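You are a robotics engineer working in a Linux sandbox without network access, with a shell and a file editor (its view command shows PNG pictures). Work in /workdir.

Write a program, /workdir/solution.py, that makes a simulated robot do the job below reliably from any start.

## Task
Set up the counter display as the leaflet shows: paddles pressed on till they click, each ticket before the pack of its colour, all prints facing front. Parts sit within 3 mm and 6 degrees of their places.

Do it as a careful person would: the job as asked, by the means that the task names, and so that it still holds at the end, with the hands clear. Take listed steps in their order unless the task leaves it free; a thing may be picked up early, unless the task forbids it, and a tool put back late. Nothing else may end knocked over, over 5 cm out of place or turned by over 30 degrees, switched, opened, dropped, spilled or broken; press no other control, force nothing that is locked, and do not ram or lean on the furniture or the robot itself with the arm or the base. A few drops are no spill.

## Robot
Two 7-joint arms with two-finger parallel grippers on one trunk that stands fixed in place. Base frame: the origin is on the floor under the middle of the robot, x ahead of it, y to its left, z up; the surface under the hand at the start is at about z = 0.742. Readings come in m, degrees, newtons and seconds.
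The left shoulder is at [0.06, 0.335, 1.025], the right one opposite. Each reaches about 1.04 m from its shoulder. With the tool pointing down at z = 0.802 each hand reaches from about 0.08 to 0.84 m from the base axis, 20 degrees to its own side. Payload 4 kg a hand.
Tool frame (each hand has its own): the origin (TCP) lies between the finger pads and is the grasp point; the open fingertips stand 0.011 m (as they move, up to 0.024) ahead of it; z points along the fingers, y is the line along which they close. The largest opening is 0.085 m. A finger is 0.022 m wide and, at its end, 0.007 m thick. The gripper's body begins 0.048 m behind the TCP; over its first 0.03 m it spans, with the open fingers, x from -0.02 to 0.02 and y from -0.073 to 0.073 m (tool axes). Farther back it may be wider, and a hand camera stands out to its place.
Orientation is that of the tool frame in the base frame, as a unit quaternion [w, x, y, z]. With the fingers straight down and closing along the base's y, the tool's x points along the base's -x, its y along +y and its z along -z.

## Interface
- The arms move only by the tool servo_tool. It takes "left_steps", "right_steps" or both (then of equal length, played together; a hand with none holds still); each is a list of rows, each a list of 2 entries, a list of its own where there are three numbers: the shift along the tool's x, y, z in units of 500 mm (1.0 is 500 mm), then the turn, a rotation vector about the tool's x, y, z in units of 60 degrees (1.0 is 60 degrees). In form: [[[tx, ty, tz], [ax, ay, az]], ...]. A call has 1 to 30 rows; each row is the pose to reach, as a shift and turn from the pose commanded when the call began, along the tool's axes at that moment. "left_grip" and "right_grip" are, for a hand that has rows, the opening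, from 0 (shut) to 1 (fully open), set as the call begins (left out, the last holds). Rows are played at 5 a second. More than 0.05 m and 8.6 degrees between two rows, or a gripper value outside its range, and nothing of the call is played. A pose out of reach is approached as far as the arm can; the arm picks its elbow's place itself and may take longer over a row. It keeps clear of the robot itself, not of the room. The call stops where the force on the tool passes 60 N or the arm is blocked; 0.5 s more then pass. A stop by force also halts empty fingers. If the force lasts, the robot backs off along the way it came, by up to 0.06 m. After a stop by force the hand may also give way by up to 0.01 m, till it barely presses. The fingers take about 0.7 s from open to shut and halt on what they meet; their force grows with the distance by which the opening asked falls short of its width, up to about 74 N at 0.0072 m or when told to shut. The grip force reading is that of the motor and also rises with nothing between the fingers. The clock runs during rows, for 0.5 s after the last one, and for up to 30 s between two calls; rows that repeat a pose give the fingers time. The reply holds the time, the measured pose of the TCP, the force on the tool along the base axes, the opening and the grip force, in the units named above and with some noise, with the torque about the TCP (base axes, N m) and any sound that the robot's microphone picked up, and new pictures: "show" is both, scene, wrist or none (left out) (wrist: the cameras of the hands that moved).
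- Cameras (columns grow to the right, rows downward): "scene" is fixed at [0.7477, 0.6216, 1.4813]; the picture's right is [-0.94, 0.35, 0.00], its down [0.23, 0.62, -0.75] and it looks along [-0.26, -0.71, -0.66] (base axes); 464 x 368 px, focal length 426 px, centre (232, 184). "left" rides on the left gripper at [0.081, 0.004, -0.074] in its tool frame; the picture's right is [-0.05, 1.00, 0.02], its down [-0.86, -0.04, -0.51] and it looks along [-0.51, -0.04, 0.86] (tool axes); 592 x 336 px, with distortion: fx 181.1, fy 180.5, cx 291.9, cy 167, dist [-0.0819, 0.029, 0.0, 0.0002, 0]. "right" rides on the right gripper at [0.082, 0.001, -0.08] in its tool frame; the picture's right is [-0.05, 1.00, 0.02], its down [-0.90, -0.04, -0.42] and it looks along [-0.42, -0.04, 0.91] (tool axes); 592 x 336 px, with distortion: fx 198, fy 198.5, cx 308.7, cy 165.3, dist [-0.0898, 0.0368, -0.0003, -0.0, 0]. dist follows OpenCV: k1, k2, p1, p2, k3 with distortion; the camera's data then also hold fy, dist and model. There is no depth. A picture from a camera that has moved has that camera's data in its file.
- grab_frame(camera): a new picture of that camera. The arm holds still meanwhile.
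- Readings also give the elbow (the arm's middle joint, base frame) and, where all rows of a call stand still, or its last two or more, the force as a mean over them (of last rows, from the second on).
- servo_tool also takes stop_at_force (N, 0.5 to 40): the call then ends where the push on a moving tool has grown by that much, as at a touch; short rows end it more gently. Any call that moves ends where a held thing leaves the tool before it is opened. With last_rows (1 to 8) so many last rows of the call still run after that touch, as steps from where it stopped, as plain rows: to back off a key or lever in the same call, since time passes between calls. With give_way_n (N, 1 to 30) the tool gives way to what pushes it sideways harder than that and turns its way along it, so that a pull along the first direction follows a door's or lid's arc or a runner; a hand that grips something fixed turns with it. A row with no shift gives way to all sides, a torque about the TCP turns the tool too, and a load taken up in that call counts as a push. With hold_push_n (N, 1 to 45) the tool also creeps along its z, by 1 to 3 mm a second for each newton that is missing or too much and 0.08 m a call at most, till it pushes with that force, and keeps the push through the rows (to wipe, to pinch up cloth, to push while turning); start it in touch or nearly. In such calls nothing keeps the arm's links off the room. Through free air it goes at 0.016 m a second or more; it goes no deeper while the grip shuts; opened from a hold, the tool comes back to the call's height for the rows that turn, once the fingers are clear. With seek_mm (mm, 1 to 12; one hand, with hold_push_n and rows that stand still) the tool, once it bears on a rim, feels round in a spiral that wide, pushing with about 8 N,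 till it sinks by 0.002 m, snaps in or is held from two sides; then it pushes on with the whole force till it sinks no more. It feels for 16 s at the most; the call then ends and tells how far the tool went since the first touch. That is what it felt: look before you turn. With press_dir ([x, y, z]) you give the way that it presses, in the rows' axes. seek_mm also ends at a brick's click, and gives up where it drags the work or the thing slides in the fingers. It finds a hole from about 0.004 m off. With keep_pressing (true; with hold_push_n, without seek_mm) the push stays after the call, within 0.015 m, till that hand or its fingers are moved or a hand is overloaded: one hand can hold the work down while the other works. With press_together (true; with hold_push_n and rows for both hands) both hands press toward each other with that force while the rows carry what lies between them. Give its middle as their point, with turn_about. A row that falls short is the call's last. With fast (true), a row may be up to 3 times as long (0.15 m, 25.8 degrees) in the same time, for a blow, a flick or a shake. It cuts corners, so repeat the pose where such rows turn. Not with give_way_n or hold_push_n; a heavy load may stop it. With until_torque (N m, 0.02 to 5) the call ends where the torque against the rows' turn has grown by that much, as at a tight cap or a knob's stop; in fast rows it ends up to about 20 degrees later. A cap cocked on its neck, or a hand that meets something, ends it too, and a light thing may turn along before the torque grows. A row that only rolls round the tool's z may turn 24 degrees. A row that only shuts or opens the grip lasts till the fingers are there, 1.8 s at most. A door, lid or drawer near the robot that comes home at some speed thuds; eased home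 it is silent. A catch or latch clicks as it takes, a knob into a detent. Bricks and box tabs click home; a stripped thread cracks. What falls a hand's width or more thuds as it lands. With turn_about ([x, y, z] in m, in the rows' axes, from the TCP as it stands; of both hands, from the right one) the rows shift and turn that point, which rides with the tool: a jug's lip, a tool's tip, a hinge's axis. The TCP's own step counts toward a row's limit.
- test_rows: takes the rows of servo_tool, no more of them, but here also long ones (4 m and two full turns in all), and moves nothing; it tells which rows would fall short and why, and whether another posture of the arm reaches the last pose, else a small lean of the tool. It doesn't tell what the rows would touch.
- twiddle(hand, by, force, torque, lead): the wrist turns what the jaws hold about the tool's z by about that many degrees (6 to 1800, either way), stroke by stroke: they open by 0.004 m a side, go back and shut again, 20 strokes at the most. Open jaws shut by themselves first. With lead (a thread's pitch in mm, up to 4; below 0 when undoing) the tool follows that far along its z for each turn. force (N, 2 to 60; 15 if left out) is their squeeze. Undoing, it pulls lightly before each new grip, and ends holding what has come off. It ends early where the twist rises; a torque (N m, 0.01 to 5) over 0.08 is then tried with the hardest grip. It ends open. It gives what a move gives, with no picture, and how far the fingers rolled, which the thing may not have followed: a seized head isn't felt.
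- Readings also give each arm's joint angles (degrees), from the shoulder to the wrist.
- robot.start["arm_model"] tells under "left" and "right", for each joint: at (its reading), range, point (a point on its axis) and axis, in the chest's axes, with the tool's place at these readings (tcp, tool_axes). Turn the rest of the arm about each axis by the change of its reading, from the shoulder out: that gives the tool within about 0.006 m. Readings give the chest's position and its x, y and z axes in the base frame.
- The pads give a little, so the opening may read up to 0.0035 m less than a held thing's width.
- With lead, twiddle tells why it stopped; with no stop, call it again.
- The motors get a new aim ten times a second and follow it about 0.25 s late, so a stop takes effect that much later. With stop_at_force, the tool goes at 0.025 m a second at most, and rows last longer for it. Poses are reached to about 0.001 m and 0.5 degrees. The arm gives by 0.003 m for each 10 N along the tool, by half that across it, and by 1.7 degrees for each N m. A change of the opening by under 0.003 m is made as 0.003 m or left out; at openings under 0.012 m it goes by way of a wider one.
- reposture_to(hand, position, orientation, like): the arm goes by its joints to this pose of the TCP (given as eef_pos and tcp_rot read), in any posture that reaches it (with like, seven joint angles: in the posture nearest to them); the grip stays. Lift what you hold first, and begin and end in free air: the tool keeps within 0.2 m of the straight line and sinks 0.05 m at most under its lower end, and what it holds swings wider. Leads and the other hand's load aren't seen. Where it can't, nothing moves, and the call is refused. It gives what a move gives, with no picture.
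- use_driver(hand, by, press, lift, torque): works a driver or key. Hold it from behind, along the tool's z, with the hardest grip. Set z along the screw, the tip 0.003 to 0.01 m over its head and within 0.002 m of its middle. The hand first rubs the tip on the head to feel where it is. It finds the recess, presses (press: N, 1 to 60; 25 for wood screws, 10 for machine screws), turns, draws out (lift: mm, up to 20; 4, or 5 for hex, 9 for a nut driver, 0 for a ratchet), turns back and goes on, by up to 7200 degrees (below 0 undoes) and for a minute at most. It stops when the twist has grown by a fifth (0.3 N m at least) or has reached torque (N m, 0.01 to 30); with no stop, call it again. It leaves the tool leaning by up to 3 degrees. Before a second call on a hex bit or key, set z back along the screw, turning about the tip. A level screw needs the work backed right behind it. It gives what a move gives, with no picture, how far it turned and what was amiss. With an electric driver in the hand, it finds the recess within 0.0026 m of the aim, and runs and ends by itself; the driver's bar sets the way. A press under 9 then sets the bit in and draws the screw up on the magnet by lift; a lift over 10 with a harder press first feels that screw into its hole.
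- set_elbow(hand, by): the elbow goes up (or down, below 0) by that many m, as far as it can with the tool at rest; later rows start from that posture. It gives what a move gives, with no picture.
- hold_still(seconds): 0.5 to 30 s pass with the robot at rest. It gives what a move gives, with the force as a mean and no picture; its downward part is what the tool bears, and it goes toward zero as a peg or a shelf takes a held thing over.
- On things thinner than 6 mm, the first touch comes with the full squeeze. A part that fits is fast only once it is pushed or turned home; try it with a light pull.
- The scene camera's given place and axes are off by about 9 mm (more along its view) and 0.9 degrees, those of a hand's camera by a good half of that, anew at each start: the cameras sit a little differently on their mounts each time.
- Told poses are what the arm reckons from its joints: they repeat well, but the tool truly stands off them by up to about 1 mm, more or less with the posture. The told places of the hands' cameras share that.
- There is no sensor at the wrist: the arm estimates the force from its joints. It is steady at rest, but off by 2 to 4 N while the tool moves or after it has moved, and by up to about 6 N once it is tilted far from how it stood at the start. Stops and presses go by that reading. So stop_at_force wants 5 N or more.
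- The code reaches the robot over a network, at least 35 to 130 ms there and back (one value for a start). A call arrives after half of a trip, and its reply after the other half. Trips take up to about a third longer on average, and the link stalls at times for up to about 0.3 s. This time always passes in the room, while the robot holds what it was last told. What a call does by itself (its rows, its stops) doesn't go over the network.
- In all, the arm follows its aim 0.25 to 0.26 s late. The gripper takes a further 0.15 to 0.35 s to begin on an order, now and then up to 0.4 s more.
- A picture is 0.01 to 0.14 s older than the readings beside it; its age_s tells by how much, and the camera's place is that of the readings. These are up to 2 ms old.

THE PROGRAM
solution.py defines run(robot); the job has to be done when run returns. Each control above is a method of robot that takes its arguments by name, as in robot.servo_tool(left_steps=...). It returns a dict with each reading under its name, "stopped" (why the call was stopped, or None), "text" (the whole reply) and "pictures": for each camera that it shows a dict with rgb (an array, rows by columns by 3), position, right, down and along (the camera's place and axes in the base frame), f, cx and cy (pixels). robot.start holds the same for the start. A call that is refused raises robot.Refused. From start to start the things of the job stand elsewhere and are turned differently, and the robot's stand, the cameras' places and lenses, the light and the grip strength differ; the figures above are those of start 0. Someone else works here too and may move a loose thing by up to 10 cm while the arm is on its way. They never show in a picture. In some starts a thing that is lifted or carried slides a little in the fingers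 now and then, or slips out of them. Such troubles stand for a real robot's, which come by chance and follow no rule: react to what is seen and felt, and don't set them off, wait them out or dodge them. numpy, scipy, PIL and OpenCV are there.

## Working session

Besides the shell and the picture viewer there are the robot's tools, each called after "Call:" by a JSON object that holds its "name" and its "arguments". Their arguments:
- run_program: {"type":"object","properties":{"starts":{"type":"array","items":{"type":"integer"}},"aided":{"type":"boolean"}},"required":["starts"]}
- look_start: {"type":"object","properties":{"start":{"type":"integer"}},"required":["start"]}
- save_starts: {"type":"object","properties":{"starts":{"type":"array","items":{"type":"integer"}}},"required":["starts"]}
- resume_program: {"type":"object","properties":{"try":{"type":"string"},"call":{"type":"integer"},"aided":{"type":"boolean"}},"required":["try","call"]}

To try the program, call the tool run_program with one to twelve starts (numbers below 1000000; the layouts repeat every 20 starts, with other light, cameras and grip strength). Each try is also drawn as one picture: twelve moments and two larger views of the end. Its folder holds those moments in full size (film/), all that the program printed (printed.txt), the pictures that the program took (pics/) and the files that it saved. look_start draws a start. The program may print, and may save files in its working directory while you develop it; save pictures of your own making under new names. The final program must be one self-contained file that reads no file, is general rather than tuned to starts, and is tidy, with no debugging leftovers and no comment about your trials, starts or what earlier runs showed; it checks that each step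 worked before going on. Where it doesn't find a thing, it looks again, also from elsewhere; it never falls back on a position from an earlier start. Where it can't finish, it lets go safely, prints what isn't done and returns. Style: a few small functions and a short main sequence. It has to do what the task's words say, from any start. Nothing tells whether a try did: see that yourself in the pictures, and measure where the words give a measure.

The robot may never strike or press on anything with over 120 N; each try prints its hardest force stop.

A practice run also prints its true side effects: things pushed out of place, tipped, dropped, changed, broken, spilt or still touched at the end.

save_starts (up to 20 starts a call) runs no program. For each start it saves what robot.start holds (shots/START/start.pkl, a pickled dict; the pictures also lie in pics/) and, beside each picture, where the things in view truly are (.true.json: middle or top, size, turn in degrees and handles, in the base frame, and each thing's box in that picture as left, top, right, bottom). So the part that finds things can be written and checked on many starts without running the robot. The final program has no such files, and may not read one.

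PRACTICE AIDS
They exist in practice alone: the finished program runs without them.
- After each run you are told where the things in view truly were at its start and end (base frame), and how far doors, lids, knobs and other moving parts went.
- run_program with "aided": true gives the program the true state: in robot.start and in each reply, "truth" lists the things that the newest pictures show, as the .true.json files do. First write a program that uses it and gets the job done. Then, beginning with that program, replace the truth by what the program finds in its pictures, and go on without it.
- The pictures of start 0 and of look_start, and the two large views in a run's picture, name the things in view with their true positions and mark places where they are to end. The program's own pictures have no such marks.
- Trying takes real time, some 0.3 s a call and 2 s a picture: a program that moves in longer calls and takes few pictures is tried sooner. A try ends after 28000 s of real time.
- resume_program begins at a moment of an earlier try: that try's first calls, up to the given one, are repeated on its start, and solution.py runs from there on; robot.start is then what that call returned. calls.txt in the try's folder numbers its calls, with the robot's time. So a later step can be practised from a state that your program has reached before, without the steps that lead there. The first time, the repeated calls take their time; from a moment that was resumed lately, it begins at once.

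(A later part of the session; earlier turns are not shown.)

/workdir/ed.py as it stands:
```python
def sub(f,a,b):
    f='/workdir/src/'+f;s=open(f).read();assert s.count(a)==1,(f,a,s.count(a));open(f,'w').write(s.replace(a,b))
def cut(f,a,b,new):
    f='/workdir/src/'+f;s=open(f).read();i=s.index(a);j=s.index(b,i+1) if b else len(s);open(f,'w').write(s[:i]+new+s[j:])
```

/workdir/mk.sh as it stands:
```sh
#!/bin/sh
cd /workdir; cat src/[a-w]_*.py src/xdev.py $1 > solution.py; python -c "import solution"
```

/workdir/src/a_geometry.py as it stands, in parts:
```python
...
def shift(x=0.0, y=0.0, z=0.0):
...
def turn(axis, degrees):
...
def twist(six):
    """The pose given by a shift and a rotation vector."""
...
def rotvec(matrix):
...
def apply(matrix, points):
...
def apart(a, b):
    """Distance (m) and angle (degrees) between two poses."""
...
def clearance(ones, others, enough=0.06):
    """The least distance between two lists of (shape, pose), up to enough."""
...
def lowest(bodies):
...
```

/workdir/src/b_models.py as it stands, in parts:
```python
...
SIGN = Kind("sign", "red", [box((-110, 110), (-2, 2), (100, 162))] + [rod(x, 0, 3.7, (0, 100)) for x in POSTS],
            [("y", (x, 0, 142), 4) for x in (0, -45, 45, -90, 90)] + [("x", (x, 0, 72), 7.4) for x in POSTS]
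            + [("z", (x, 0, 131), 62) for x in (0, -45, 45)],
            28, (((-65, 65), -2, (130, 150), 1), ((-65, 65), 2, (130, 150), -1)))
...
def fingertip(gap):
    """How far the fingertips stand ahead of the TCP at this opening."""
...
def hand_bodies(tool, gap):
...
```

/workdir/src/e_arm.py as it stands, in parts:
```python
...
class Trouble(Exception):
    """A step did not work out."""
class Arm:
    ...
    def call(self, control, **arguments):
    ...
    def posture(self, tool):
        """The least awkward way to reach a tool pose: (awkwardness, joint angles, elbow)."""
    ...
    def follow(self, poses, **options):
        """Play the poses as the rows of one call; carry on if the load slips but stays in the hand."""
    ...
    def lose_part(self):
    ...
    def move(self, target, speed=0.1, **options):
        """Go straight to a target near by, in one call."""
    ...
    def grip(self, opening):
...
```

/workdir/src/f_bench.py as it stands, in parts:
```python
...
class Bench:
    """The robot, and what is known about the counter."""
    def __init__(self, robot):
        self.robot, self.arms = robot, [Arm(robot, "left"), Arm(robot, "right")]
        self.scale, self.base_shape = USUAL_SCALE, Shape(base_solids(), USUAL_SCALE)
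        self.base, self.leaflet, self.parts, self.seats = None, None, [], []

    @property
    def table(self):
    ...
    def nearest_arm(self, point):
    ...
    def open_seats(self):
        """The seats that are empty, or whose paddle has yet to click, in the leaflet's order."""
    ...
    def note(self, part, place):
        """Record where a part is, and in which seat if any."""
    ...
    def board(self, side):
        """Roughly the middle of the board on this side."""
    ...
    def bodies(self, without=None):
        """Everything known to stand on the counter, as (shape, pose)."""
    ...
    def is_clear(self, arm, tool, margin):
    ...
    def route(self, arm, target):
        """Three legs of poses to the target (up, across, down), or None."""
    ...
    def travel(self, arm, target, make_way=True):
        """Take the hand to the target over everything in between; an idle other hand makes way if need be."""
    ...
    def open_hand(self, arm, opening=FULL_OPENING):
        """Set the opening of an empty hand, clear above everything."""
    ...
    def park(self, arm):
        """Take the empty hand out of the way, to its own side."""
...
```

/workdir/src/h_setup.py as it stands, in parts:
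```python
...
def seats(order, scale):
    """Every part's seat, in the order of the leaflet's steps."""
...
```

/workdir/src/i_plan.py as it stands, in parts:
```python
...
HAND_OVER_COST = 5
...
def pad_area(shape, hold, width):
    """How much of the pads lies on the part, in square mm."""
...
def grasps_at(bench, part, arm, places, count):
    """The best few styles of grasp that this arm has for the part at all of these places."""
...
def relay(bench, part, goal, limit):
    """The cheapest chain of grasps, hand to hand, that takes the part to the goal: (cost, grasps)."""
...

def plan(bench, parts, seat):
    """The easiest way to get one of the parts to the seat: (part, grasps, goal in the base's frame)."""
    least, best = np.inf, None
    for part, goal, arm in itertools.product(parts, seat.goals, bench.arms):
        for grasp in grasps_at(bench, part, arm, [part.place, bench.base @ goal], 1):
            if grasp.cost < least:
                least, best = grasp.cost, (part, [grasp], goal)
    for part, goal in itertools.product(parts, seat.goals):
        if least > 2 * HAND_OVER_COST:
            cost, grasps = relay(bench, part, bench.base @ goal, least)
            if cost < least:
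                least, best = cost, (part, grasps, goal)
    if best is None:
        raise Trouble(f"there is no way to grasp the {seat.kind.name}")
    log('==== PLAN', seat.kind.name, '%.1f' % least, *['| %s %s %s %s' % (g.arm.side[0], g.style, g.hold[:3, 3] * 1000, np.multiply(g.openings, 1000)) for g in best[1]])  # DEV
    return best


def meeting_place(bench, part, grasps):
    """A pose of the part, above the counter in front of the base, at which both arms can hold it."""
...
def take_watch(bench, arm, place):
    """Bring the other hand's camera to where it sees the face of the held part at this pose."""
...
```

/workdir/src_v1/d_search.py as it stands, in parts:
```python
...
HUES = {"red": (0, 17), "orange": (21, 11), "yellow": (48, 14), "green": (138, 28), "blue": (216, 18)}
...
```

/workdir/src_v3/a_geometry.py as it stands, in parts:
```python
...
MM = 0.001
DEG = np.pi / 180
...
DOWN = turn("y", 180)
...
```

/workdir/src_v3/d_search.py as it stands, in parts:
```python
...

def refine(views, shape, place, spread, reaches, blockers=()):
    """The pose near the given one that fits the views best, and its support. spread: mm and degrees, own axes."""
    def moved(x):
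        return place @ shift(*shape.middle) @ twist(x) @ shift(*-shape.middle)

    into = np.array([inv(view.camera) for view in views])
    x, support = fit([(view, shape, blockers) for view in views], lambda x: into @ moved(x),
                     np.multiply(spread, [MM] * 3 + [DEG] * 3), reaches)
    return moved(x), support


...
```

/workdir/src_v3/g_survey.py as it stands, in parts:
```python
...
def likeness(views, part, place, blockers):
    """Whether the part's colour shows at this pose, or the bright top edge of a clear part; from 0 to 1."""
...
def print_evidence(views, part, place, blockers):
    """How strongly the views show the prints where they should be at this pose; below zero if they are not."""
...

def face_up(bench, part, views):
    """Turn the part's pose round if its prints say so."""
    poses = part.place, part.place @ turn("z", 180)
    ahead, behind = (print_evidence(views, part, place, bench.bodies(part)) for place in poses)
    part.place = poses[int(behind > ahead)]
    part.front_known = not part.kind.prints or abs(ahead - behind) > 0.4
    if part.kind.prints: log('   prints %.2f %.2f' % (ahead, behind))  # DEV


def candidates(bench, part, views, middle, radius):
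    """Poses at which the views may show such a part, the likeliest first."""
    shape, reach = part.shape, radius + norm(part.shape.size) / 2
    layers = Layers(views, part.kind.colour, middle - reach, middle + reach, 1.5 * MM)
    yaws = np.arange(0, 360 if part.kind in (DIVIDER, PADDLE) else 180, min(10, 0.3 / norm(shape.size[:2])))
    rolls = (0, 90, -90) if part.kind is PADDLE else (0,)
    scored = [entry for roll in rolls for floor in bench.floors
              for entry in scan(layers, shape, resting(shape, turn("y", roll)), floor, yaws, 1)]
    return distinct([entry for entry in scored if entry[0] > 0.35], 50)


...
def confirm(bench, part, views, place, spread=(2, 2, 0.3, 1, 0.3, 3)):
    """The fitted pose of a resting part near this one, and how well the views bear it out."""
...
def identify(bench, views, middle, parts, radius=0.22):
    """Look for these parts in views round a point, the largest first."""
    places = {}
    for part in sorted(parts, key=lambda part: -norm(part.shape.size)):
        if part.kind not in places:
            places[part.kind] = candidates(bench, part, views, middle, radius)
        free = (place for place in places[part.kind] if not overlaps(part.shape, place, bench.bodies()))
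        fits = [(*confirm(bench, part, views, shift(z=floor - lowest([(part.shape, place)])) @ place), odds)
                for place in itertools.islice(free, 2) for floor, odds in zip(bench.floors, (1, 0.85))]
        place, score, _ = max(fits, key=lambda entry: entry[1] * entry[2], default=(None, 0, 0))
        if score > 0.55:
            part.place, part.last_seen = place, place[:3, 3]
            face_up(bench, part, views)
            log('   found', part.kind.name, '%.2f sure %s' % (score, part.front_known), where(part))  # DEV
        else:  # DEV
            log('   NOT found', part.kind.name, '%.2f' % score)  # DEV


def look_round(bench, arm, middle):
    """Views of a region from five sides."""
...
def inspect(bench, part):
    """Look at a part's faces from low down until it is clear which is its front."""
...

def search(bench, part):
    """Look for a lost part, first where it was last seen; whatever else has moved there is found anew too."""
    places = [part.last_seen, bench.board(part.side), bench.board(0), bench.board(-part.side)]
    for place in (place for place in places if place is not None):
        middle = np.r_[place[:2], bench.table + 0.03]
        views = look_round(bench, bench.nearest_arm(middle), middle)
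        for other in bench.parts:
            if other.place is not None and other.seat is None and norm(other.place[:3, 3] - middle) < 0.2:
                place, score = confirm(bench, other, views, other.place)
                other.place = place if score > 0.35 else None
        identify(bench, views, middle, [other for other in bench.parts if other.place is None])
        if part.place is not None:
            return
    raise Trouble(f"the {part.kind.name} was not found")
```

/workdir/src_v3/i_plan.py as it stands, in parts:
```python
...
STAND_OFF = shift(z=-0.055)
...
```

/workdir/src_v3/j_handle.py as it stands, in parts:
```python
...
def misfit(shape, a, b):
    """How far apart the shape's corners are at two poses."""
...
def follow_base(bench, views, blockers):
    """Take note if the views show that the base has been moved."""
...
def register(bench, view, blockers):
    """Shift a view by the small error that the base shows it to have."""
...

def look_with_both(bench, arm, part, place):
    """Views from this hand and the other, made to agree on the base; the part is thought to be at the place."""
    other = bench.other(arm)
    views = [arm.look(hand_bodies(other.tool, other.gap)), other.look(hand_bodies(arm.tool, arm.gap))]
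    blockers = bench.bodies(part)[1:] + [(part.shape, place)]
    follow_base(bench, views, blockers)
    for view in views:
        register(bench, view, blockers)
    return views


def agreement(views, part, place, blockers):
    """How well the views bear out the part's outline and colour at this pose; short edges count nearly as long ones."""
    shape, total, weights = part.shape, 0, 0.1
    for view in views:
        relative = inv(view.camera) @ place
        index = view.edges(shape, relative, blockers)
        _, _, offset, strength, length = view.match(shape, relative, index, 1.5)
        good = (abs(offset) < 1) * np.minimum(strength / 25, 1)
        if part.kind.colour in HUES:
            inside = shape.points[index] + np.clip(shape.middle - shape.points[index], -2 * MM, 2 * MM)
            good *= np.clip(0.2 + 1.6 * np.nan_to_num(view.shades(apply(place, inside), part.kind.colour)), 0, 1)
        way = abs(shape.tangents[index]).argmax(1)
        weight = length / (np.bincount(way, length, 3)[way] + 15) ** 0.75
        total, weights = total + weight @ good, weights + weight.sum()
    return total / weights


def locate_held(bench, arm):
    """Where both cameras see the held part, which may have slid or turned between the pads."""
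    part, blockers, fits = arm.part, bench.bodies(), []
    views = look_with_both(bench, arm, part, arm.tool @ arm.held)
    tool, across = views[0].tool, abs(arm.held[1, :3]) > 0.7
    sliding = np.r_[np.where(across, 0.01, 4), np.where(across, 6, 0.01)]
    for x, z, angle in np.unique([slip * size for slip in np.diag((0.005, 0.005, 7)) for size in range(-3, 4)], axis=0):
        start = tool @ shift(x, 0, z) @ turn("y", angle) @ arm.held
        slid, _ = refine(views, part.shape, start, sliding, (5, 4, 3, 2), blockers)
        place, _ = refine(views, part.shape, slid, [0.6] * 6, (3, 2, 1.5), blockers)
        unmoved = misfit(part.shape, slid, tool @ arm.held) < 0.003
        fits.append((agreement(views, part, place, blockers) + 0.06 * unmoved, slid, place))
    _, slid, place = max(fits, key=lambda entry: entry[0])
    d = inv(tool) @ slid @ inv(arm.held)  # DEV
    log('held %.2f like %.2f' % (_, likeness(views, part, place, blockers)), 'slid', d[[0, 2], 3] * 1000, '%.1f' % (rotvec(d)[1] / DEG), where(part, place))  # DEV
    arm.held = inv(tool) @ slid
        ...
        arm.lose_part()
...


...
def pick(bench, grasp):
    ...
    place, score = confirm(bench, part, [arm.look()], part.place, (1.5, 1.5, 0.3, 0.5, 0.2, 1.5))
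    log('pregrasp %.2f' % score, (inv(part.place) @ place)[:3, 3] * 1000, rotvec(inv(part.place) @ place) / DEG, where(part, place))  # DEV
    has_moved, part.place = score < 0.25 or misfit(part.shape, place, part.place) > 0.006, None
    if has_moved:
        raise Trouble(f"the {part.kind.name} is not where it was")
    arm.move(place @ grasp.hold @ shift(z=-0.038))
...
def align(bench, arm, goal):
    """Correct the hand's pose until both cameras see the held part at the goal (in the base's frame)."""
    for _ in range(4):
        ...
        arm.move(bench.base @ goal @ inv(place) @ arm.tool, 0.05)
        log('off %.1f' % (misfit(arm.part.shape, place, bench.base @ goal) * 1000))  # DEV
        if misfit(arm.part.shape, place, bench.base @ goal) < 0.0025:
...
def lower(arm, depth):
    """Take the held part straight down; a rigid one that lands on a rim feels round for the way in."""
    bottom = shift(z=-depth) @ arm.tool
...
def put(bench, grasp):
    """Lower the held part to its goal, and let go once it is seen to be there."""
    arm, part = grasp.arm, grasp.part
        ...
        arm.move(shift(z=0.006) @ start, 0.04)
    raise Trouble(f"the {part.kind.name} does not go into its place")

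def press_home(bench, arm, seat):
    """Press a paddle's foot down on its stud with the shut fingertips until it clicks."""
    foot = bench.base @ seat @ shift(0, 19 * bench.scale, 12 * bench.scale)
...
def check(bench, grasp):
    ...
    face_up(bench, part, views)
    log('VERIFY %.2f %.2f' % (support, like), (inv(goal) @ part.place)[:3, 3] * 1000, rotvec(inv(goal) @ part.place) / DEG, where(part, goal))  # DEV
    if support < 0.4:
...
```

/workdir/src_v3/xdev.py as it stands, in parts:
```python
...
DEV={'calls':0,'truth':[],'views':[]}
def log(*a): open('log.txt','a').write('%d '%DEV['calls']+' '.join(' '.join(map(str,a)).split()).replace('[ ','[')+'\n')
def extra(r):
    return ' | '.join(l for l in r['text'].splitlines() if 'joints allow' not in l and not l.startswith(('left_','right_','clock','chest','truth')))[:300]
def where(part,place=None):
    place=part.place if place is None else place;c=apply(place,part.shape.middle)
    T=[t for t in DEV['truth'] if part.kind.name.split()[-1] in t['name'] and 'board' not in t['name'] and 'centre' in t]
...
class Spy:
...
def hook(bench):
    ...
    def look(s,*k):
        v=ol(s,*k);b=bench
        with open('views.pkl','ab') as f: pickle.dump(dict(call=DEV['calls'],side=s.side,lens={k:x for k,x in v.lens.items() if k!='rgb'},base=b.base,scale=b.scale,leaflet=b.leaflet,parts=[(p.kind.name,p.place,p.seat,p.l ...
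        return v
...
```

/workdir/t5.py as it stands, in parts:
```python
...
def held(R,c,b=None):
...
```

```bash
cd /workdir && cat > /tmp/e3.py <<'E'
from ed import *
cut('j_handle.py','def look_with_both','def agreement','''def look_with_both(bench, arm):
    other = bench.other(arm)
    return [arm.look(hand_bodies(other.tool, other.gap)), other.look(hand_bodies(arm.tool, arm.gap))]


def look_at_base(bench, arm, part, place):
    """Views from this hand and the other, made to agree on the base; the part is thought to be at the place."""
    views, blockers = look_with_both(bench, arm), bench.bodies(part)[1:] + [(part.shape, place)]
    follow_base(bench, views, blockers)
    for view in views:
        register(bench, view, blockers)
    return views


''')
cut('j_handle.py','def locate_held',None,'''def locate_held(bench, arm, views):
    """Where the views, this hand's first, show the held part, which may have slid or turned between the pads."""
    part, blockers, fits = arm.part, bench.bodies(), []
    tool, across = views[0].tool, abs(arm.held[1, :3]) > 0.7
    swivels = across | [False, False, part.kind is SIGN and across[0]]
    sliding = np.r_[np.where(across, 0.01, 4), np.where(swivels, 6, 0.01)]
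    for x, z, angle in np.unique([slip * size for slip in np.diag((0.005, 0.005, 7)) for size in range(-3, 4)], axis=0):
        start = tool @ shift(x, 0, z) @ turn("y", angle) @ arm.held
        slid, _ = refine(views, part.shape, start, sliding, (5, 4, 3, 2), blockers, inv(arm.held)[:3, 3])
        place, _ = refine(views, part.shape, slid, [0.6] * 6, (3, 2, 1.5), blockers)
        unmoved = misfit(part.shape, slid, tool @ arm.held) < 0.003
        fits.append((agreement(views, part, place, blockers) + 0.06 * unmoved, slid, place))
    _, slid, place = max(fits, key=lambda entry: entry[0])
    d = inv(tool) @ slid @ inv(arm.held)  # DEV
    log('held %.2f like %.2f' % (_, likeness(views, part, place, blockers)), 'slid', d[[0, 2], 3] * 1000, '%.1f' % (rotvec(d)[1] / DEG), where(part, place))  # DEV
    arm.held = inv(tool) @ slid
    if part.kind.colour in HUES and likeness(views, part, place, blockers) < 0.5:
        arm.lose_part()
    return place


def locate_over_base(bench, arm):
    return locate_held(bench, arm, look_at_base(bench, arm, arm.part, arm.tool @ arm.held))
''')
sub('d_search.py','''def refine(views, shape, place, spread, reaches, blockers=()):''','''def refine(views, shape, place, spread, reaches, blockers=(), pivot=None):''')
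sub('d_search.py','''    def moved(x):
        return place @ shift(*shape.middle) @ twist(x) @ shift(*-shape.middle)
''','''    pivot = shape.middle if pivot is None else pivot

    def moved(x):
        return place @ shift(*pivot) @ twist(x) @ shift(*-pivot)
''')
sub('g_survey.py','''            part.place, part.last_seen = place, place[:3, 3]
            face_up(bench, part, views)''','''            face_up(bench, part, place, views)''')
cut('g_survey.py','def face_up','def candidates','''def face_up(bench, part, place, views):
    """Record the part at this pose, turned round if its prints say so."""
    poses = place, place @ turn("z", 180)
    ahead, behind = (print_evidence(views, part, place, bench.bodies(part)) for place in poses)
    bench.note(part, poses[int(behind > ahead)])
    part.front_known = not part.kind.prints or abs(ahead - behind) > 0.4
    if part.kind.prints: log('   prints %.2f %.2f' % (ahead, behind))  # DEV


''')
sub('g_survey.py','face_up(bench, part, views)','face_up(bench, part, part.place, views)')
cut('g_survey.py','def search(',None,'''def survey(bench, point):
    """Look round a point: check what should be there, and seek what is missing."""
    middle = np.r_[point[:2], bench.table + 0.03]
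    views = look_round(bench, bench.nearest_arm(middle), middle)
    for part in bench.parts:
        if part.place is not None and norm(part.place[:3, 3] - middle) < 0.2:
            place, score = confirm(bench, part, views, part.place)
            log('   confirm', part.kind.name, bool(part.seat), '%.2f' % score, where(part, place))  # DEV
            if not part.seat:
                bench.note(part, place if score > 0.35 else None)
    identify(bench, views, middle, [part for part in bench.parts if part.place is None])


def search(bench, part):
    """Look for a lost part, first where it was last seen."""
    for point in part.last_seen, bench.board(part.side), bench.board(0), bench.board(-part.side):
        if part.place is None and point is not None:
            survey(bench, point)
    if part.place is None:
        raise Trouble(f"the {part.kind.name} was not found")
''')
E
PYTHONPATH=/workdir python /tmp/e3.py; git mv 2>/dev/null; mv src/j_handle.py src/j_watch.py
cat > src/k_handle.py <<'E'


# ---------------------------------------------------------------- handling the parts

def close_on(part, place, grasp):
    """Move in from the stand-off and grip the part; a soft one only lightly."""
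    arm = grasp.arm
    arm.move(place @ grasp.hold @ shift(z=-0.04))
    arm.move(place @ grasp.hold, 0.025, stop_at_force=8)
    reached = grasp.hold @ shift(z=(inv(place @ grasp.hold) @ arm.tool)[2, 3])
    opening, asked = arm.gap, max(0, grasp.width - (0.001 if part.kind.is_soft else 0.0045))
    if pad_area(part.shape, reached, grasp.width) > 0.3 * pad_area(part.shape, grasp.hold, grasp.width):
        arm.grip(asked)
        arm.empty_gap = 0 if part.kind.is_soft else asked + 0.8 * MM
        if arm.empty_gap < arm.gap < grasp.width + 0.002:
            arm.part, arm.held = part, inv(grasp.hold)
            return
        arm.grip(opening)
    arm.move(arm.tool @ STAND_OFF)
    raise Trouble(f"the fingers did not get hold of the {part.kind.name}")


def let_go(arm, opening):
    arm.part.last_seen, arm.part = arm.tool[:3, 3], None
    arm.grip(opening)
    arm.move(arm.tool @ STAND_OFF, 0.06)


def pick(bench, part, grasp):
    arm = grasp.arm
    bench.park(bench.other(arm))
    bench.open_hand(arm, grasp.openings[0])
    bench.travel(arm, part.place @ grasp.hold @ STAND_OFF)
    place, score = confirm(bench, part, [arm.look()], part.place, (1.5, 1.5, 0.3, 0.5, 0.2, 1.5))
    log('pregrasp %.2f' % score, (inv(part.place) @ place)[:3, 3] * 1000, rotvec(inv(part.place) @ place) / DEG, where(part, place))  # DEV
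    if score < 0.25 or misfit(part.shape, place, part.place) > 0.006:
        raise Trouble(f"the {part.kind.name} is not where it was")
    close_on(part, place, grasp)
    bench.note(part, None)
    arm.move(shift(z=0.03) @ arm.tool, 0.05)


def hand_over(bench, part, given, taken):
    """Pass the part from one hand to the other, which grips it anew."""
    giver, taker = given.arm, taken.arm
    place = meeting_place(bench, part, (given, taken))
    bench.travel(giver, place @ inv(giver.held))
    bench.open_hand(taker, taken.wide)
    bench.travel(taker, place @ taken.hold @ WELL_BACK)
    place = locate_held(bench, giver, look_with_both(bench, giver))
    taker.move(place @ taken.hold @ STAND_OFF, 0.06)
    close_on(part, locate_held(bench, giver, look_with_both(bench, giver)), taken)
    let_go(giver, given.wide)
    giver.move(giver.tool @ inv(STAND_OFF) @ WELL_BACK)
    bench.park(giver)


def align(bench, arm, goal):
    """Correct the hand's pose until both cameras see the held part at the goal (in the base's frame)."""
    for _ in range(4):
        place = locate_over_base(bench, arm)
        arm.move(bench.base @ goal @ inv(place) @ arm.tool, 0.05)
        log('off %.1f' % (misfit(arm.part.shape, place, bench.base @ goal) * 1000))  # DEV
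        if misfit(arm.part.shape, place, bench.base @ goal) < 0.0025:
            return


def lower(arm, depth):
    """Take the held part straight down; a rigid one that lands on a rim feels round for the way in."""
    bottom = shift(z=-depth) @ arm.tool
    arm.move(bottom, 0.012, stop_at_force=7)
    if arm.tool[2, 3] - bottom[2, 3] > 0.006 and not arm.part.kind.is_soft:
        arm.follow([arm.tool] * 3, hold_push_n=8, seek_mm=2, press_dir=(-arm.tool[2, :3]).tolist())


def put(bench, part, grasp, goal):
    """Lower the held part to its goal, and let go once it is seen to be there."""
    arm, height = grasp.arm, part.kind.guide * bench.scale + 0.004
    above = shift(z=height) @ goal
    bench.travel(arm, shift(z=0.028) @ bench.base @ above @ inv(arm.held))
    take_watch(bench, arm, bench.base @ above)
    for nudge in [(0, 0), (0, 0), (-MM, 0), (MM, 0), (0, MM), (0, -MM)] * 2:
        align(bench, arm, above @ shift(*nudge))
        start = arm.tool
        lower(arm, height + MM)
        error = apply(inv(bench.base @ goal) @ locate_over_base(bench, arm), part.shape.corners) - part.shape.corners
        log('DOWN', error.mean(0) * 1000, abs(error).max(0) * 1000)  # DEV
        if (abs(error) < (0.0035, 0.0035, 0.0055)).all():
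            return let_go(arm, min(grasp.openings[-1], grasp.width + 0.009))
        arm.move(shift(z=0.006) @ start, 0.04)
    raise Trouble(f"the {part.kind.name} does not go into its place")


def check(bench, arm, part, goal):
    """Look whether the part that has been let go sits at its goal."""
    views = look_at_base(bench, arm, part, bench.base @ goal)
    place, support = refine(views, part.shape, bench.base @ goal, [2] * 6, (4, 3, 2, 1.5), bench.bodies(part))
    log('VERIFY %.2f %.2f' % (support, likeness(views, part, place, bench.bodies(part))), (inv(bench.base @ goal) @ place)[:3, 3] * 1000, rotvec(inv(bench.base @ goal) @ place) / DEG, where(part, bench.base @ goal))  # DEV
    if support > 0.4:
        face_up(bench, part, place, views)
    if not part.seat:
        raise Trouble(f"the {part.kind.name} does not sit in its place")


def press_home(bench, seat):
    """Press a paddle's foot down on its stud with the shut fingertips until it clicks."""
    foot = bench.base @ seat.goal @ shift(0, 19 * bench.scale, 12 * bench.scale)
    options = []
    for arm, yaw, tilt in itertools.product(bench.arms, (0, 180), (0, -8, 8)):
        tool = foot @ turn("z", yaw) @ turn("y", tilt) @ DOWN @ shift(z=-fingertip(0))
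        distance, angle = apart(tool, arm.tool)
        options.append((arm.posture(shift(z=0.05) @ tool)[0] + abs(tilt) / 2 + 5 * distance + angle / 90, arm, tool))
    _, arm, tool = min(options, key=lambda option: option[0])
    bench.park(bench.other(arm))
    bench.open_hand(arm, 0)
    bench.travel(arm, shift(z=0.012) @ tool)
    arm.sounds = ""
    arm.move(tool, 0.012, stop_at_force=7)
    for force in (18, 32, 45):
        if not has_clicked(arm):
            arm.follow([arm.tool] * 10, hold_push_n=force)
    seat.has_clicked = has_clicked(arm)
    arm.move(shift(z=0.07) @ arm.tool, 0.06)
    if not seat.has_clicked:
        raise Trouble("a paddle has not clicked")


def has_clicked(arm):
    return "snap" in arm.sounds or "click" in arm.sounds


def set_down(bench, arm):
    """Free the hand: lower what it holds on to a clear spot of the counter beside the base."""
    middle = apply(arm.tool @ arm.held, arm.part.shape.middle)
    for x, y, yaw in itertools.product((0, -0.08, 0.08), (-0.15, 0.135), range(0, 360, 45)):
        tool = shift(*apply(bench.base, (x, y, 0))) @ turn("z", yaw) @ shift(*-middle) @ arm.tool
        tool = shift(z=bench.table - lowest(arm.bodies(tool))) @ tool
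        if bench.is_clear(arm, tool, 0.008) and bench.route(arm, shift(z=0.04) @ tool):
            bench.travel(arm, shift(z=0.04) @ tool)
            break
    arm.move(shift(z=bench.table - lowest(arm.bodies(arm.tool))) @ arm.tool, 0.02, stop_at_force=7)
    let_go(arm, arm.gap + 0.009)


# ---------------------------------------------------------------- the job

def fill(bench, seat):
    """Take a part of the right kind to the seat."""
    parts = [part for part in bench.parts if part.kind is seat.kind and not part.seat]
    for part in parts:
        if not part.front_known:
            inspect(bench, part)
    astray = [part for part in parts if clearance([(part.shape, part.place)], [(bench.base_shape, bench.base)]) < 0.005]
    part, grasps, goal = plan(bench, astray or parts, seat)
    bench.concern = part
    pick(bench, part, grasps[0])
    for given, taken in zip(grasps, grasps[1:]):
        hand_over(bench, part, given, taken)
    arm = grasps[-1].arm
    arm.sounds = ""
    put(bench, part, grasps[-1], goal)
    seat.has_clicked = has_clicked(arm)
    check(bench, arm, part, goal)
    bench.concern = None


def carry_on(bench):
    """Put right what the last setback has left, and fill the open seats in their order."""
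    for arm in bench.arms:
        if arm.part:
            bench.park(bench.other(arm))
            set_down(bench, arm)
    if bench.concern:
        survey(bench, bench.concern.last_seen)
        bench.concern = None
    while bench.open_seats():
        for part in bench.parts:
            if part.place is None:
                search(bench, part)
        for seat in bench.open_seats()[:1]:
            if any(part.seat is seat for part in bench.parts):
                press_home(bench, seat)
            else:
                fill(bench, seat)


def attempt(step, bench, tries):
    """Run a step, again after each setback."""
    for _ in range(tries):
        try:
            step(bench)
            return True
        except Trouble as trouble:
            log('TROUBLE', trouble)  # DEV
            print("Setback:", trouble)
    return False


def stand_clear(bench):
    for arm in bench.arms:
        if arm.part:
            set_down(bench, arm)
    for arm in bench.arms:
        bench.park(arm)


def run(robot):
    bench = Bench(robot)
    hook(bench)  # DEV
    if not attempt(get_ready, bench, 2):
        return print("Not done: the display has not been started.")
    attempt(carry_on, bench, 8)
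    attempt(stand_clear, bench, 3)
    missing = [seat.kind.name for seat in bench.open_seats()]
    print("Not done: " + ", ".join(missing) if missing else "The display is set up.")
E
python - <<'E'
from ed import *
sub('f_bench.py','self.base, self.leaflet, self.parts, self.seats = None, None, [], []\n','self.base, self.leaflet, self.parts, self.seats = None, None, [], []\n        self.concern = None     # the part being worked on\n')
E
sed -i 's/p.place,p.seat,p.last_seen/p.place,p.seat and b.seats.index(p.seat),p.last_seen/' src/xdev.py
./mk.sh && (export OMP_NUM_THREADS=1; (timeout 560 python mock.py 7 > /tmp/m7.txt 2>&1 &); timeout 560 python mock.py 10 > /tmp/m10.txt 2>&1; tail -n 8 /tmp/m7.txt /tmp/m10.txt; grep -E 'PLAN|TROUBLE' /tmp/mock7/log.txt /tmp/mock10/log.txt -h)
```

```text
==> /tmp/m7.txt <==
The display is set up.
sim 887 s, cpu 137 s hits 16
blue tick [ 80 -92  -1] 0; cell pack [-80 -37  -1] -0; divider [112   5  -1] 90; divider [48  5 -1] 90; divider [-48   5  -1] 90; divider [-112    5   -1] 90; front fen [  0 -66  -1] -0; green tic [  0 -92  -1] 0; header si [ 0 87 -1] 0; night bul [ 80 -23  -1] -0; orange ti [-80 -92  -1] 0; paddle [ 0 -4 -1] -0; paddle [-80 -24  -1] 0; paddle [80  4 -1] -0; tea light [  0 -27  -1] -0

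==> /tmp/m10.txt <==
The display is set up.
sim 948 s, cpu 150 s hits 14
blue tick [ 80 -92  -1] -0; cell pack [-80 -37  -1] 0; divider [-112    5   -1] 90; divider [-48   5  -1] 90; divider [48  5 -1] 90; divider [112   5  -2] 90; front fen [  0 -66  -1] 180; green tic [  0 -92  -1] -0; header si [ 0 87 -1] 0; night bul [ 80 -23  -1] 0; orange ti [-80 -92  -1] -1; paddle [ 0 -4 -1] 0; paddle [80  4 -1] -0; paddle [-80 -24  -1] -0; tea light [  0 -27  -1] 0
83 ==== PLAN divider 0.9 | l ('y', (0, 0, 39), -15, 0) [-2.4 0. 45.1] [23.7 23.7]
113 ==== PLAN divider 0.9 | l ('y', (0, 0, 39), -15, 0) [-2.4 0. 45.1] [23.7 23.7]
146 ==== PLAN divider 1.1 | l ('y', (-22, 0, 35), 0, 180) [-20.3 0. 46.7] [23.7 23.7]
176 ==== PLAN divider 0.5 | l ('y', (0, 0, 39), 0, 180) [-0. 0. 45.4] [23.7 23.7]
207 ==== PLAN paddle 4.4 | r ('y', (0, 0, 36), 30, 0) [11.4 0. 53.1] [23.7 23.7]
251 ==== PLAN paddle 7.3 | l ('y', (0, 0, 36), -30, 0) [-9.7 0. 50.1] [16.7 23.7]
299 ==== PLAN paddle 7.4 | l ('y', (0, 14, 6), -90, 0) [-13.8 12.9 5.5] [49.6] | r ('y', (0, 0, 36), 15, 0) [5. 0. 52.] [23.7]
365 ==== PLAN fence 1.6 | l ('y', (0, 0, 18), 0, 180) [-0. 0. 46.] [23.7 23.7]
395 ==== PLAN orange pack 2.7 | r ('y', (0, 0, 68), 15, 180) [5.9 0. 85. ] [38.5 38.5]
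430 ==== PLAN green pack 1.0 | r ('y', (0, 0, 64), 0, 0) [-0. 0. 77.2] [57. 57.]
461 ==== PLAN blue pack 1.4 | r ('y', (0, 0, 71), 15, 0) [4.4 0. 82.2] [64.4 64.4]
491 ==== PLAN orange ticket 3.5 | r ('y', (0, 0, 35), 0, 0) [-0. 0. 55.2] [23. 12.]
526 ==== PLAN green ticket 3.0 | r ('y', (0, 0, 35), 0, 0) [-0. 0. 55.2] [23. 16.]
573 ==== PLAN blue ticket 4.6 | r ('y', (0, 0, 35), 0, 180) [-0. 0. 58.2] [23. 12.]
603 ==== PLAN sign 13.1 | r ('x', (80, 0, 72), -45, 180) [74. -6.7 73.3] [26.8 26.8]
82 ==== PLAN divider 0.9 | r ('y', (0, 0, 39), 15, 180) [3.7 0. 50.3] [23.7 23.7]
109 ==== PLAN divider 1.8 | r ('y', (0, 0, 39), 15, 180) [3.7 0. 50.3] [23.7 23.7]
142 ==== PLAN divider 3.7 | l ('y', (0, 0, 39), -15, 0) [-5.9 0. 58.5] [12.7 23.7]
175 ==== PLAN divider 1.0 | l ('y', (0, 0, 39), -15, 0) [-3.7 0. 50.3] [23.7 23.7]
208 ==== PLAN paddle 4.4 | r ('y', (0, 0, 36), 15, 0) [5. 0. 52.3] [16.7 23.7]
256 ==== PLAN paddle 6.8 | l ('y', (0, 14, 6), -90, 180) [-13.8 13.1 5.6] [49.9] | r ('y', (0, 0, 36), 0, 180) [-0. 0. 48.] [23.7]
322 ==== PLAN paddle 15.4 | l ('y', (0, 0, 36), 30, 180) [7.2 0. 46.1] [23.7] | r ('x', (0, 14, 6), 90, 180) [0. 22. 5.6] [] | l ('y', (0, 0, 36), -15, 0) [-5. 0. 52.3] [23.7]
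405 ==== PLAN fence 2.9 | l ('y', (0, 0, 18), 15, 180) [7.6 0. 45.2] [23.7 23.7]
436 ==== PLAN orange pack 2.9 | r ('x', (0, 0, 68), 0, 180) [-0. -0. 74.4] [71.4 71.4]
477 ==== PLAN green pack 1.1 | r ('y', (0, 0, 64), 0, 0) [-0. 0. 81.3] [57.3 57.3]
506 ==== PLAN blue pack 1.2 | r ('y', (0, 0, 71), 0, 180) [-0. 0. 78.3] [64.8 64.8]
537 ==== PLAN orange ticket 3.6 | r ('y', (0, 0, 35), 0, 0) [-0. 0. 55.5] [23. 12.]
584 ==== PLAN green ticket 3.0 | r ('y', (0, 0, 35), 0, 0) [-0. 0. 52.] [23. 12.]
612 ==== PLAN blue ticket 4.3 | r ('y', (0, 0, 35), 0, 0) [-0. 0. 55.5] [23. 9.]
645 ==== PLAN sign 8.5 | r ('y', (-90, 0, 142), 45, 0) [-77.4 0. 139.2] [23.7 23.7]
```

```bash
cd /workdir && grep -h MOCKHIT /tmp/mock7/log.txt /tmp/mock10/log.txt | awk '{print $1,$3,$4,$5,$6}' | uniq -w 4 -c; grep -E '^(5[3-8][0-9]) ' /tmp/mock10/log.txt | grep -E 'off|held|DOWN|watch' | cut -c1-120 | head -20
```

```text
      2 106 left base -1.6 
      2 388 left base -1.5 
     12 629 right base -3.5 
      2 102 right base -1.5 
     12 672 right base -3.3 
530 off 0.2
533 held 1.00 like 1.00 slid [0. 0.] -0.1 TRUE-this [-0. -0.1 -0.1] yaw 0 tilt 0
533 DOWN [-0.1 -0.1 -1. ] [0.1 0.1 1. ]
553 watch 3.27 [34.5 -230.1 84.1]
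558 held 0.83 like 1.00 slid [-0.2 -0. ] 0.2 TRUE-this [-0. 0. -0.1] yaw -1 tilt 0
559 off 28.2
561 held 0.93 like 1.00 slid [-0.1 -0. ] 0.2 TRUE-this [0. 0.1 -0. ] yaw -1 tilt 0
562 off 0.2
565 held 0.97 like 1.00 slid [-0. 0.] 0.1 TRUE-this [-0. -0. 0.] yaw -0 tilt 0
565 DOWN [-0.1 0. -1.1] [0.2 0. 1.1]
```

```bash
cd /workdir && python - <<'E'
from ed import *
cut('i_plan.py','def plan(','    if best is None','''def plan(bench, parts, seat):
    """The easiest way to get one of the parts to the seat: (part, grasps, goal in the base's frame).

    A part that has fallen over or lies on the base is taken sooner.
    """
    least, best = np.inf, None
    urgency = {part: 7 * (part.place[2, 2] < 0.9) + 15 * (clearance([(part.shape, part.place)], bench.bodies()[:1]) < 0.02)
               for part in parts}
    for part, goal, arm in itertools.product(parts, seat.goals, bench.arms):
        for grasp in grasps_at(bench, part, arm, [part.place, bench.base @ goal], 1):
            if grasp.cost - urgency[part] < least:
                least, best = grasp.cost - urgency[part], (part, [grasp], goal)
    for part, goal in itertools.product(parts, seat.goals):
        if least + urgency[part] > 1.5 * HAND_OVER_COST:
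            cost, grasps = relay(bench, part, bench.base @ goal, least + urgency[part])
            if grasps:
                least, best = cost - urgency[part], (part, grasps, goal)
''')
sub('k_handle.py','''    astray = [part for part in parts if clearance([(part.shape, part.place)], [(bench.base_shape, bench.base)]) < 0.005]
    part, grasps, goal = plan(bench, astray or parts, seat)''','''    part, grasps, goal = plan(bench, parts, seat)''')
E
cat > mkdrop.py <<'E'
"""python mkdrop.py MODE 'START:word=prob,word=prob' ... -> /tmp/drop.py (dev-only drop injection). MODE collect|recover; word '*' any; max=N limits"""
import sys
from tr import start
cfg={}
for a in sys.argv[2:]:
    n,spec=a.split(':');cfg[round(float(start(int(n))['left_eef_pos'][0]+start(int(n))['right_eef_pos'][1]),4) if n!='*' else '*']={w.split('=')[0]:float(w.split('=')[1]) for w in spec.split(',')}
open('/tmp/drop.py','w').write('''
DROPCFG=%r;COLLECT=%r
_hook=hook
def hook(bench):
    _hook(bench);st=bench.robot.start;key=round(float(st['left_eef_pos'][0]+st['right_eef_pos'][1]),4)
    cfg=DROPCFG.get(key,DROPCFG.get('*',{}));rng=np.random.default_rng(int(abs(key)*1e4+cfg.get('seed',0)));state={'at':None,'n':0,'done':[]}
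    _put,_follow=put,Arm.follow
    def put2(bench,part,grasp,goal):
        p=max([v for k,v in cfg.items() if k in part.kind.name or k=='*'],default=0)
        if rng.random()<p and state['n']<cfg.get('max',99) and part not in state['done']:
            state['at']=rng.uniform(0.04,norm((bench.base@goal-grasp.arm.tool)[:2,3])+0.13);state['n']+=1;state['done'].append(part)
        try: _put(bench,part,grasp,goal)
        finally: state['at']=None
    def follow(s,poses,**k):
        if s.part and state['at'] is not None and not k:
            d=np.cumsum([norm((a-b)[:3,3]) for a,b in zip([s.tool]+poses,poses)])
            if d[-1]<state['at']: state['at']-=d[-1]
            else:
                i=max(0,int(np.argmax(d>=state['at']))-2);state['at']=None;part=s.part
                if i: _follow(s,poses[:i])
                s.part=None;_follow(s,poses[i:i+3],**{s.side+'_grip':min(1,(s.gap+0.012)/0.085)});part.last_seen=s.tool[:3,3];s.call('hold_still',seconds=1.5)
                log('INJECTED DROP',part.kind.name,apply(inv(bench.base),s.tool[:3,3])*1000,s.sounds[-12:]);s.part=part;s.lose_part()
        return _follow(s,poses,**k)
    Arm.follow=follow;globals()['put']=put2
    _attempt=attempt;globals()['attempt']=lambda step,b,n:_attempt(step,b,n+int(cfg.get('max',8))*(step is carry_on))
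    if COLLECT:
        _survey=survey
        def survey2(bench,point):
            log('SURVEY');_survey(bench,point);log('SURVEYED')
            for part in [p for p in bench.parts if p.place is None]:
                log('ABANDON',part.kind.name);bench.parts.remove(part);bench.seats.remove([s for s in bench.open_seats() if s.kind is part.kind and all(q.seat is not s for q in bench.parts)][-1])
        globals()['survey']=survey2
'''%(cfg,sys.argv[1]=='collect'))
E
L='pack=0.6,ticket=0.7,sign=1'; A='divider=0.5,paddle=0.6,fence=1,pack=0.4,ticket=0.4,sign=0.5'
python mkdrop.py collect 7:$L 10:$L 1:$L 3:$L 4:$A 9:$A 13:$A 15:$A && ./mk.sh /tmp/drop.py && (export OMP_NUM_THREADS=1; (timeout 560 python mock.py 3 > /tmp/m7.txt 2>&1 &); timeout 560 python mock.py 13 > /tmp/m10.txt 2>&1; sleep 20; tail -n 12 /tmp/m7.txt /tmp/m10.txt | cut -c1-200; grep -E 'PLAN|TROUBLE|INJ|ABAN' /tmp/mock3/log.txt /tmp/mock13/log.txt -h | cut -c1-150)
```

```text
==> /tmp/m7.txt <==
Setback: the orange pack is not in the hand
Setback: the green pack is not in the hand
Setback: the blue pack is not in the hand
Setback: the orange ticket is not in the hand
Setback: the green ticket is not in the hand
Setback: the blue ticket is not in the hand
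Setback: the sign is not in the hand
The display is set up.
sim 817 s, cpu 112 s hits 168
blue tick [ 80 -92 112] 0; cell pack [166   1 112] 27; divider [-112    5   -1] 90; divider [-48   5  -1] 90; divider [112   5  -1] 90; divider [48  5 -1] 90; front fen [  0 -66  -1] 180; green tic [4

==> /tmp/m10.txt <==
Setback: the divider is not in the hand
Setback: the divider is not in the hand
Setback: the paddle is not in the hand
Setback: the paddle is not in the hand
Setback: the fence is not in the hand
Setback: the blue ticket is not in the hand
The display is set up.
sim 808 s, cpu 106 s hits 260
blue tick [189  -8 111] -85; cell pack [-80 -37  -1] -0; divider [48  5 -1] 90; divider [-304 -153  111] 118; divider [-110  -64  111] 104; divider [112   5  -1] 90; front fen [-250  -27  111] -102; g
82 ==== PLAN divider 0.9 | l ('y', (0, 0, 39), -15, 0) [-2.4 0. 45.8] [23.8 23.8]
112 ==== PLAN divider 0.7 | l ('y', (-22, 0, 35), 0, 0) [-20.7 0. 42.3] [23.8 23.8]
144 ==== PLAN divider 1.4 | l ('y', (0, 0, 39), 0, 0) [-0. 0. 46.1] [16.8 23.8]
176 ==== PLAN divider 0.6 | l ('y', (0, 0, 39), 0, 0) [-0. 0. 46.1] [23.8 23.8]
209 ==== PLAN paddle -0.1 | l ('y', (0, 14, 6), -90, 0) [-13.7 13.2 5.7] [50.1] | r ('y', (0, 0, 36), 0, 180) [-0. 0. 48.3] [23.8]
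274 ==== PLAN paddle 0.6 | l ('y', (0, 0, 36), 0, 180) [-0. 0. 48.3] [23.8 23.8]
318 ==== PLAN paddle 0.7 | l ('y', (0, 0, 36), 0, 180) [-0. 0. 48.3] [23.8 23.8]
360 ==== PLAN fence 2.2 | l ('y', (0, 0, 18), 0, 180) [-0. 0. 46.3] [23.8 23.8]
390 ==== PLAN orange pack 0.8 | r ('y', (0, 0, 68), 0, 0) [-0. 0. 83.4] [38.8 38.8]
408 INJECTED DROP orange pack [40.4 -16.8 188.4]
408 TROUBLE the orange pack is not in the hand
424 ABANDON orange pack
424 ==== PLAN green pack 1.0 | r ('y', (0, 0, 64), 0, 0) [-0. 0. 78.3] [57.7 57.7]
435 INJECTED DROP green pack [111.3 -7.2 183.3]
435 TROUBLE the green pack is not in the hand
451 ABANDON green pack
451 ==== PLAN blue pack 1.0 | r ('y', (0, 0, 71), 0, 0) [-0. 0. 78.8] [65.2 65.2]
463 INJECTED DROP blue pack [215. 4. 183.8]
463 TROUBLE the blue pack is not in the hand
480 ABANDON blue pack
480 ==== PLAN orange ticket 1.7 | r ('y', (0, 0, 35), 0, 180) [-0. 0. 47.3] [23. 16.]
493 INJECTED DROP orange ticket [27.6 -78.4 152.3]
493 TROUBLE the orange ticket is not in the hand
510 ABANDON orange ticket
510 ==== PLAN green ticket 1.7 | r ('y', (0, 0, 35), 0, 0) [-0. 0. 47.3] [23. 16.]
521 INJECTED DROP green ticket [378.6 -50. 152.3]
521 TROUBLE the green ticket is not in the hand
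538 ABANDON green ticket
538 ==== PLAN blue ticket 1.7 | r ('y', (0, 0, 35), 0, 180) [-0. 0. 47.3] [23. 16.]
552 INJECTED DROP blue ticket [75.4 -86.5 92.5]
552 TROUBLE the blue ticket is not in the hand
571 ABANDON blue ticket
571 ==== PLAN sign 0.6 | r ('y', (0, 0, 142), 0, 180) [-0. 0. 143.1] [23.8 23.8]
589 INJECTED DROP sign [0. 82.1 173.5]
589 TROUBLE the sign is not in the hand
609 ABANDON sign
82 ==== PLAN divider 0.5 | l ('y', (0, 0, 39), 0, 180) [-0. 0. 46.2] [23.8 23.8]
111 ==== PLAN divider 0.4 | l ('y', (0, 0, 39), 0, 180) [-0. 0. 46.2] [23.8 23.8]
128 INJECTED DROP divider [8.1 -11.7 151.3]
128 TROUBLE the divider is not in the hand
147 ABANDON divider
147 ==== PLAN divider 0.5 | l ('y', (0, 0, 39), 0, 180) [-0. 0. 46.2] [23.8 23.8]
161 INJECTED DROP divider [-176.6 -94.9 151.3]
161 TROUBLE the divider is not in the hand
178 ABANDON divider
178 ==== PLAN divider 0.4 | l ('y', (0, 0, 39), 0, 180) [-0. 0. 46.2] [23.8 23.8]
205 ==== PLAN paddle 0.6 | l ('y', (0, 0, 36), 0, 180) [-0. 0. 48.4] [23.8 23.8]
221 INJECTED DROP paddle [-205.6 -31.2 153.4]
221 TROUBLE the paddle is not in the hand
238 ABANDON paddle
238 ==== PLAN paddle 0.9 | r ('y', (0, 0, 36), 0, 180) [-0. 0. 48.4] [23.8 23.8]
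253 INJECTED DROP paddle [-6.1 -35.7 153.4]
253 TROUBLE the paddle is not in the hand
270 ABANDON paddle
270 ==== PLAN paddle 0.6 | l ('y', (0, 0, 36), 0, 180) [-0. 0. 48.4] [23.8 23.8]
313 ==== PLAN fence 1.5 | l ('y', (0, 0, 18), 0, 0) [-0. 0. 46.4] [23.8 23.8]
327 INJECTED DROP fence [-181.9 -34.3 151.7]
327 TROUBLE the fence is not in the hand
344 ABANDON fence
344 ==== PLAN orange pack 0.4 | r ('y', (-13.5, 0, 41.0), 0, 0) [-12.8 0. 58.1] [38.9 38.9]
374 ==== PLAN green pack -14.5 | r ('y', (0, 0, 64), 0, 0) [-0. 0. 68.5] [57.8 57.8]
406 ==== PLAN blue pack 0.7 | r ('y', (0, 0, 71), 0, 0) [-0. 0. 79.1] [65.4 65.4]
440 ==== PLAN orange ticket 3.8 | r ('y', (0, 0, 35), 0, 0) [-0. 0. 52.4] [23. 9.]
487 ==== PLAN green ticket 2.9 | r ('y', (0, 0, 35), 0, 0) [-0. 0. 55.9] [23. 23.]
530 ==== PLAN blue ticket 4.3 | r ('y', (0, 0, 35), 0, 0) [-0. 0. 55.9] [23. 9.]
542 INJECTED DROP blue ticket [150.9 -29.4 160.9]
542 TROUBLE the blue ticket is not in the hand
559 ABANDON blue ticket
559 ==== PLAN sign 13.4 | r ('x', (80, 0, 72), -45, 180) [75.6 -6.7 74.8] [27. 27.]
```

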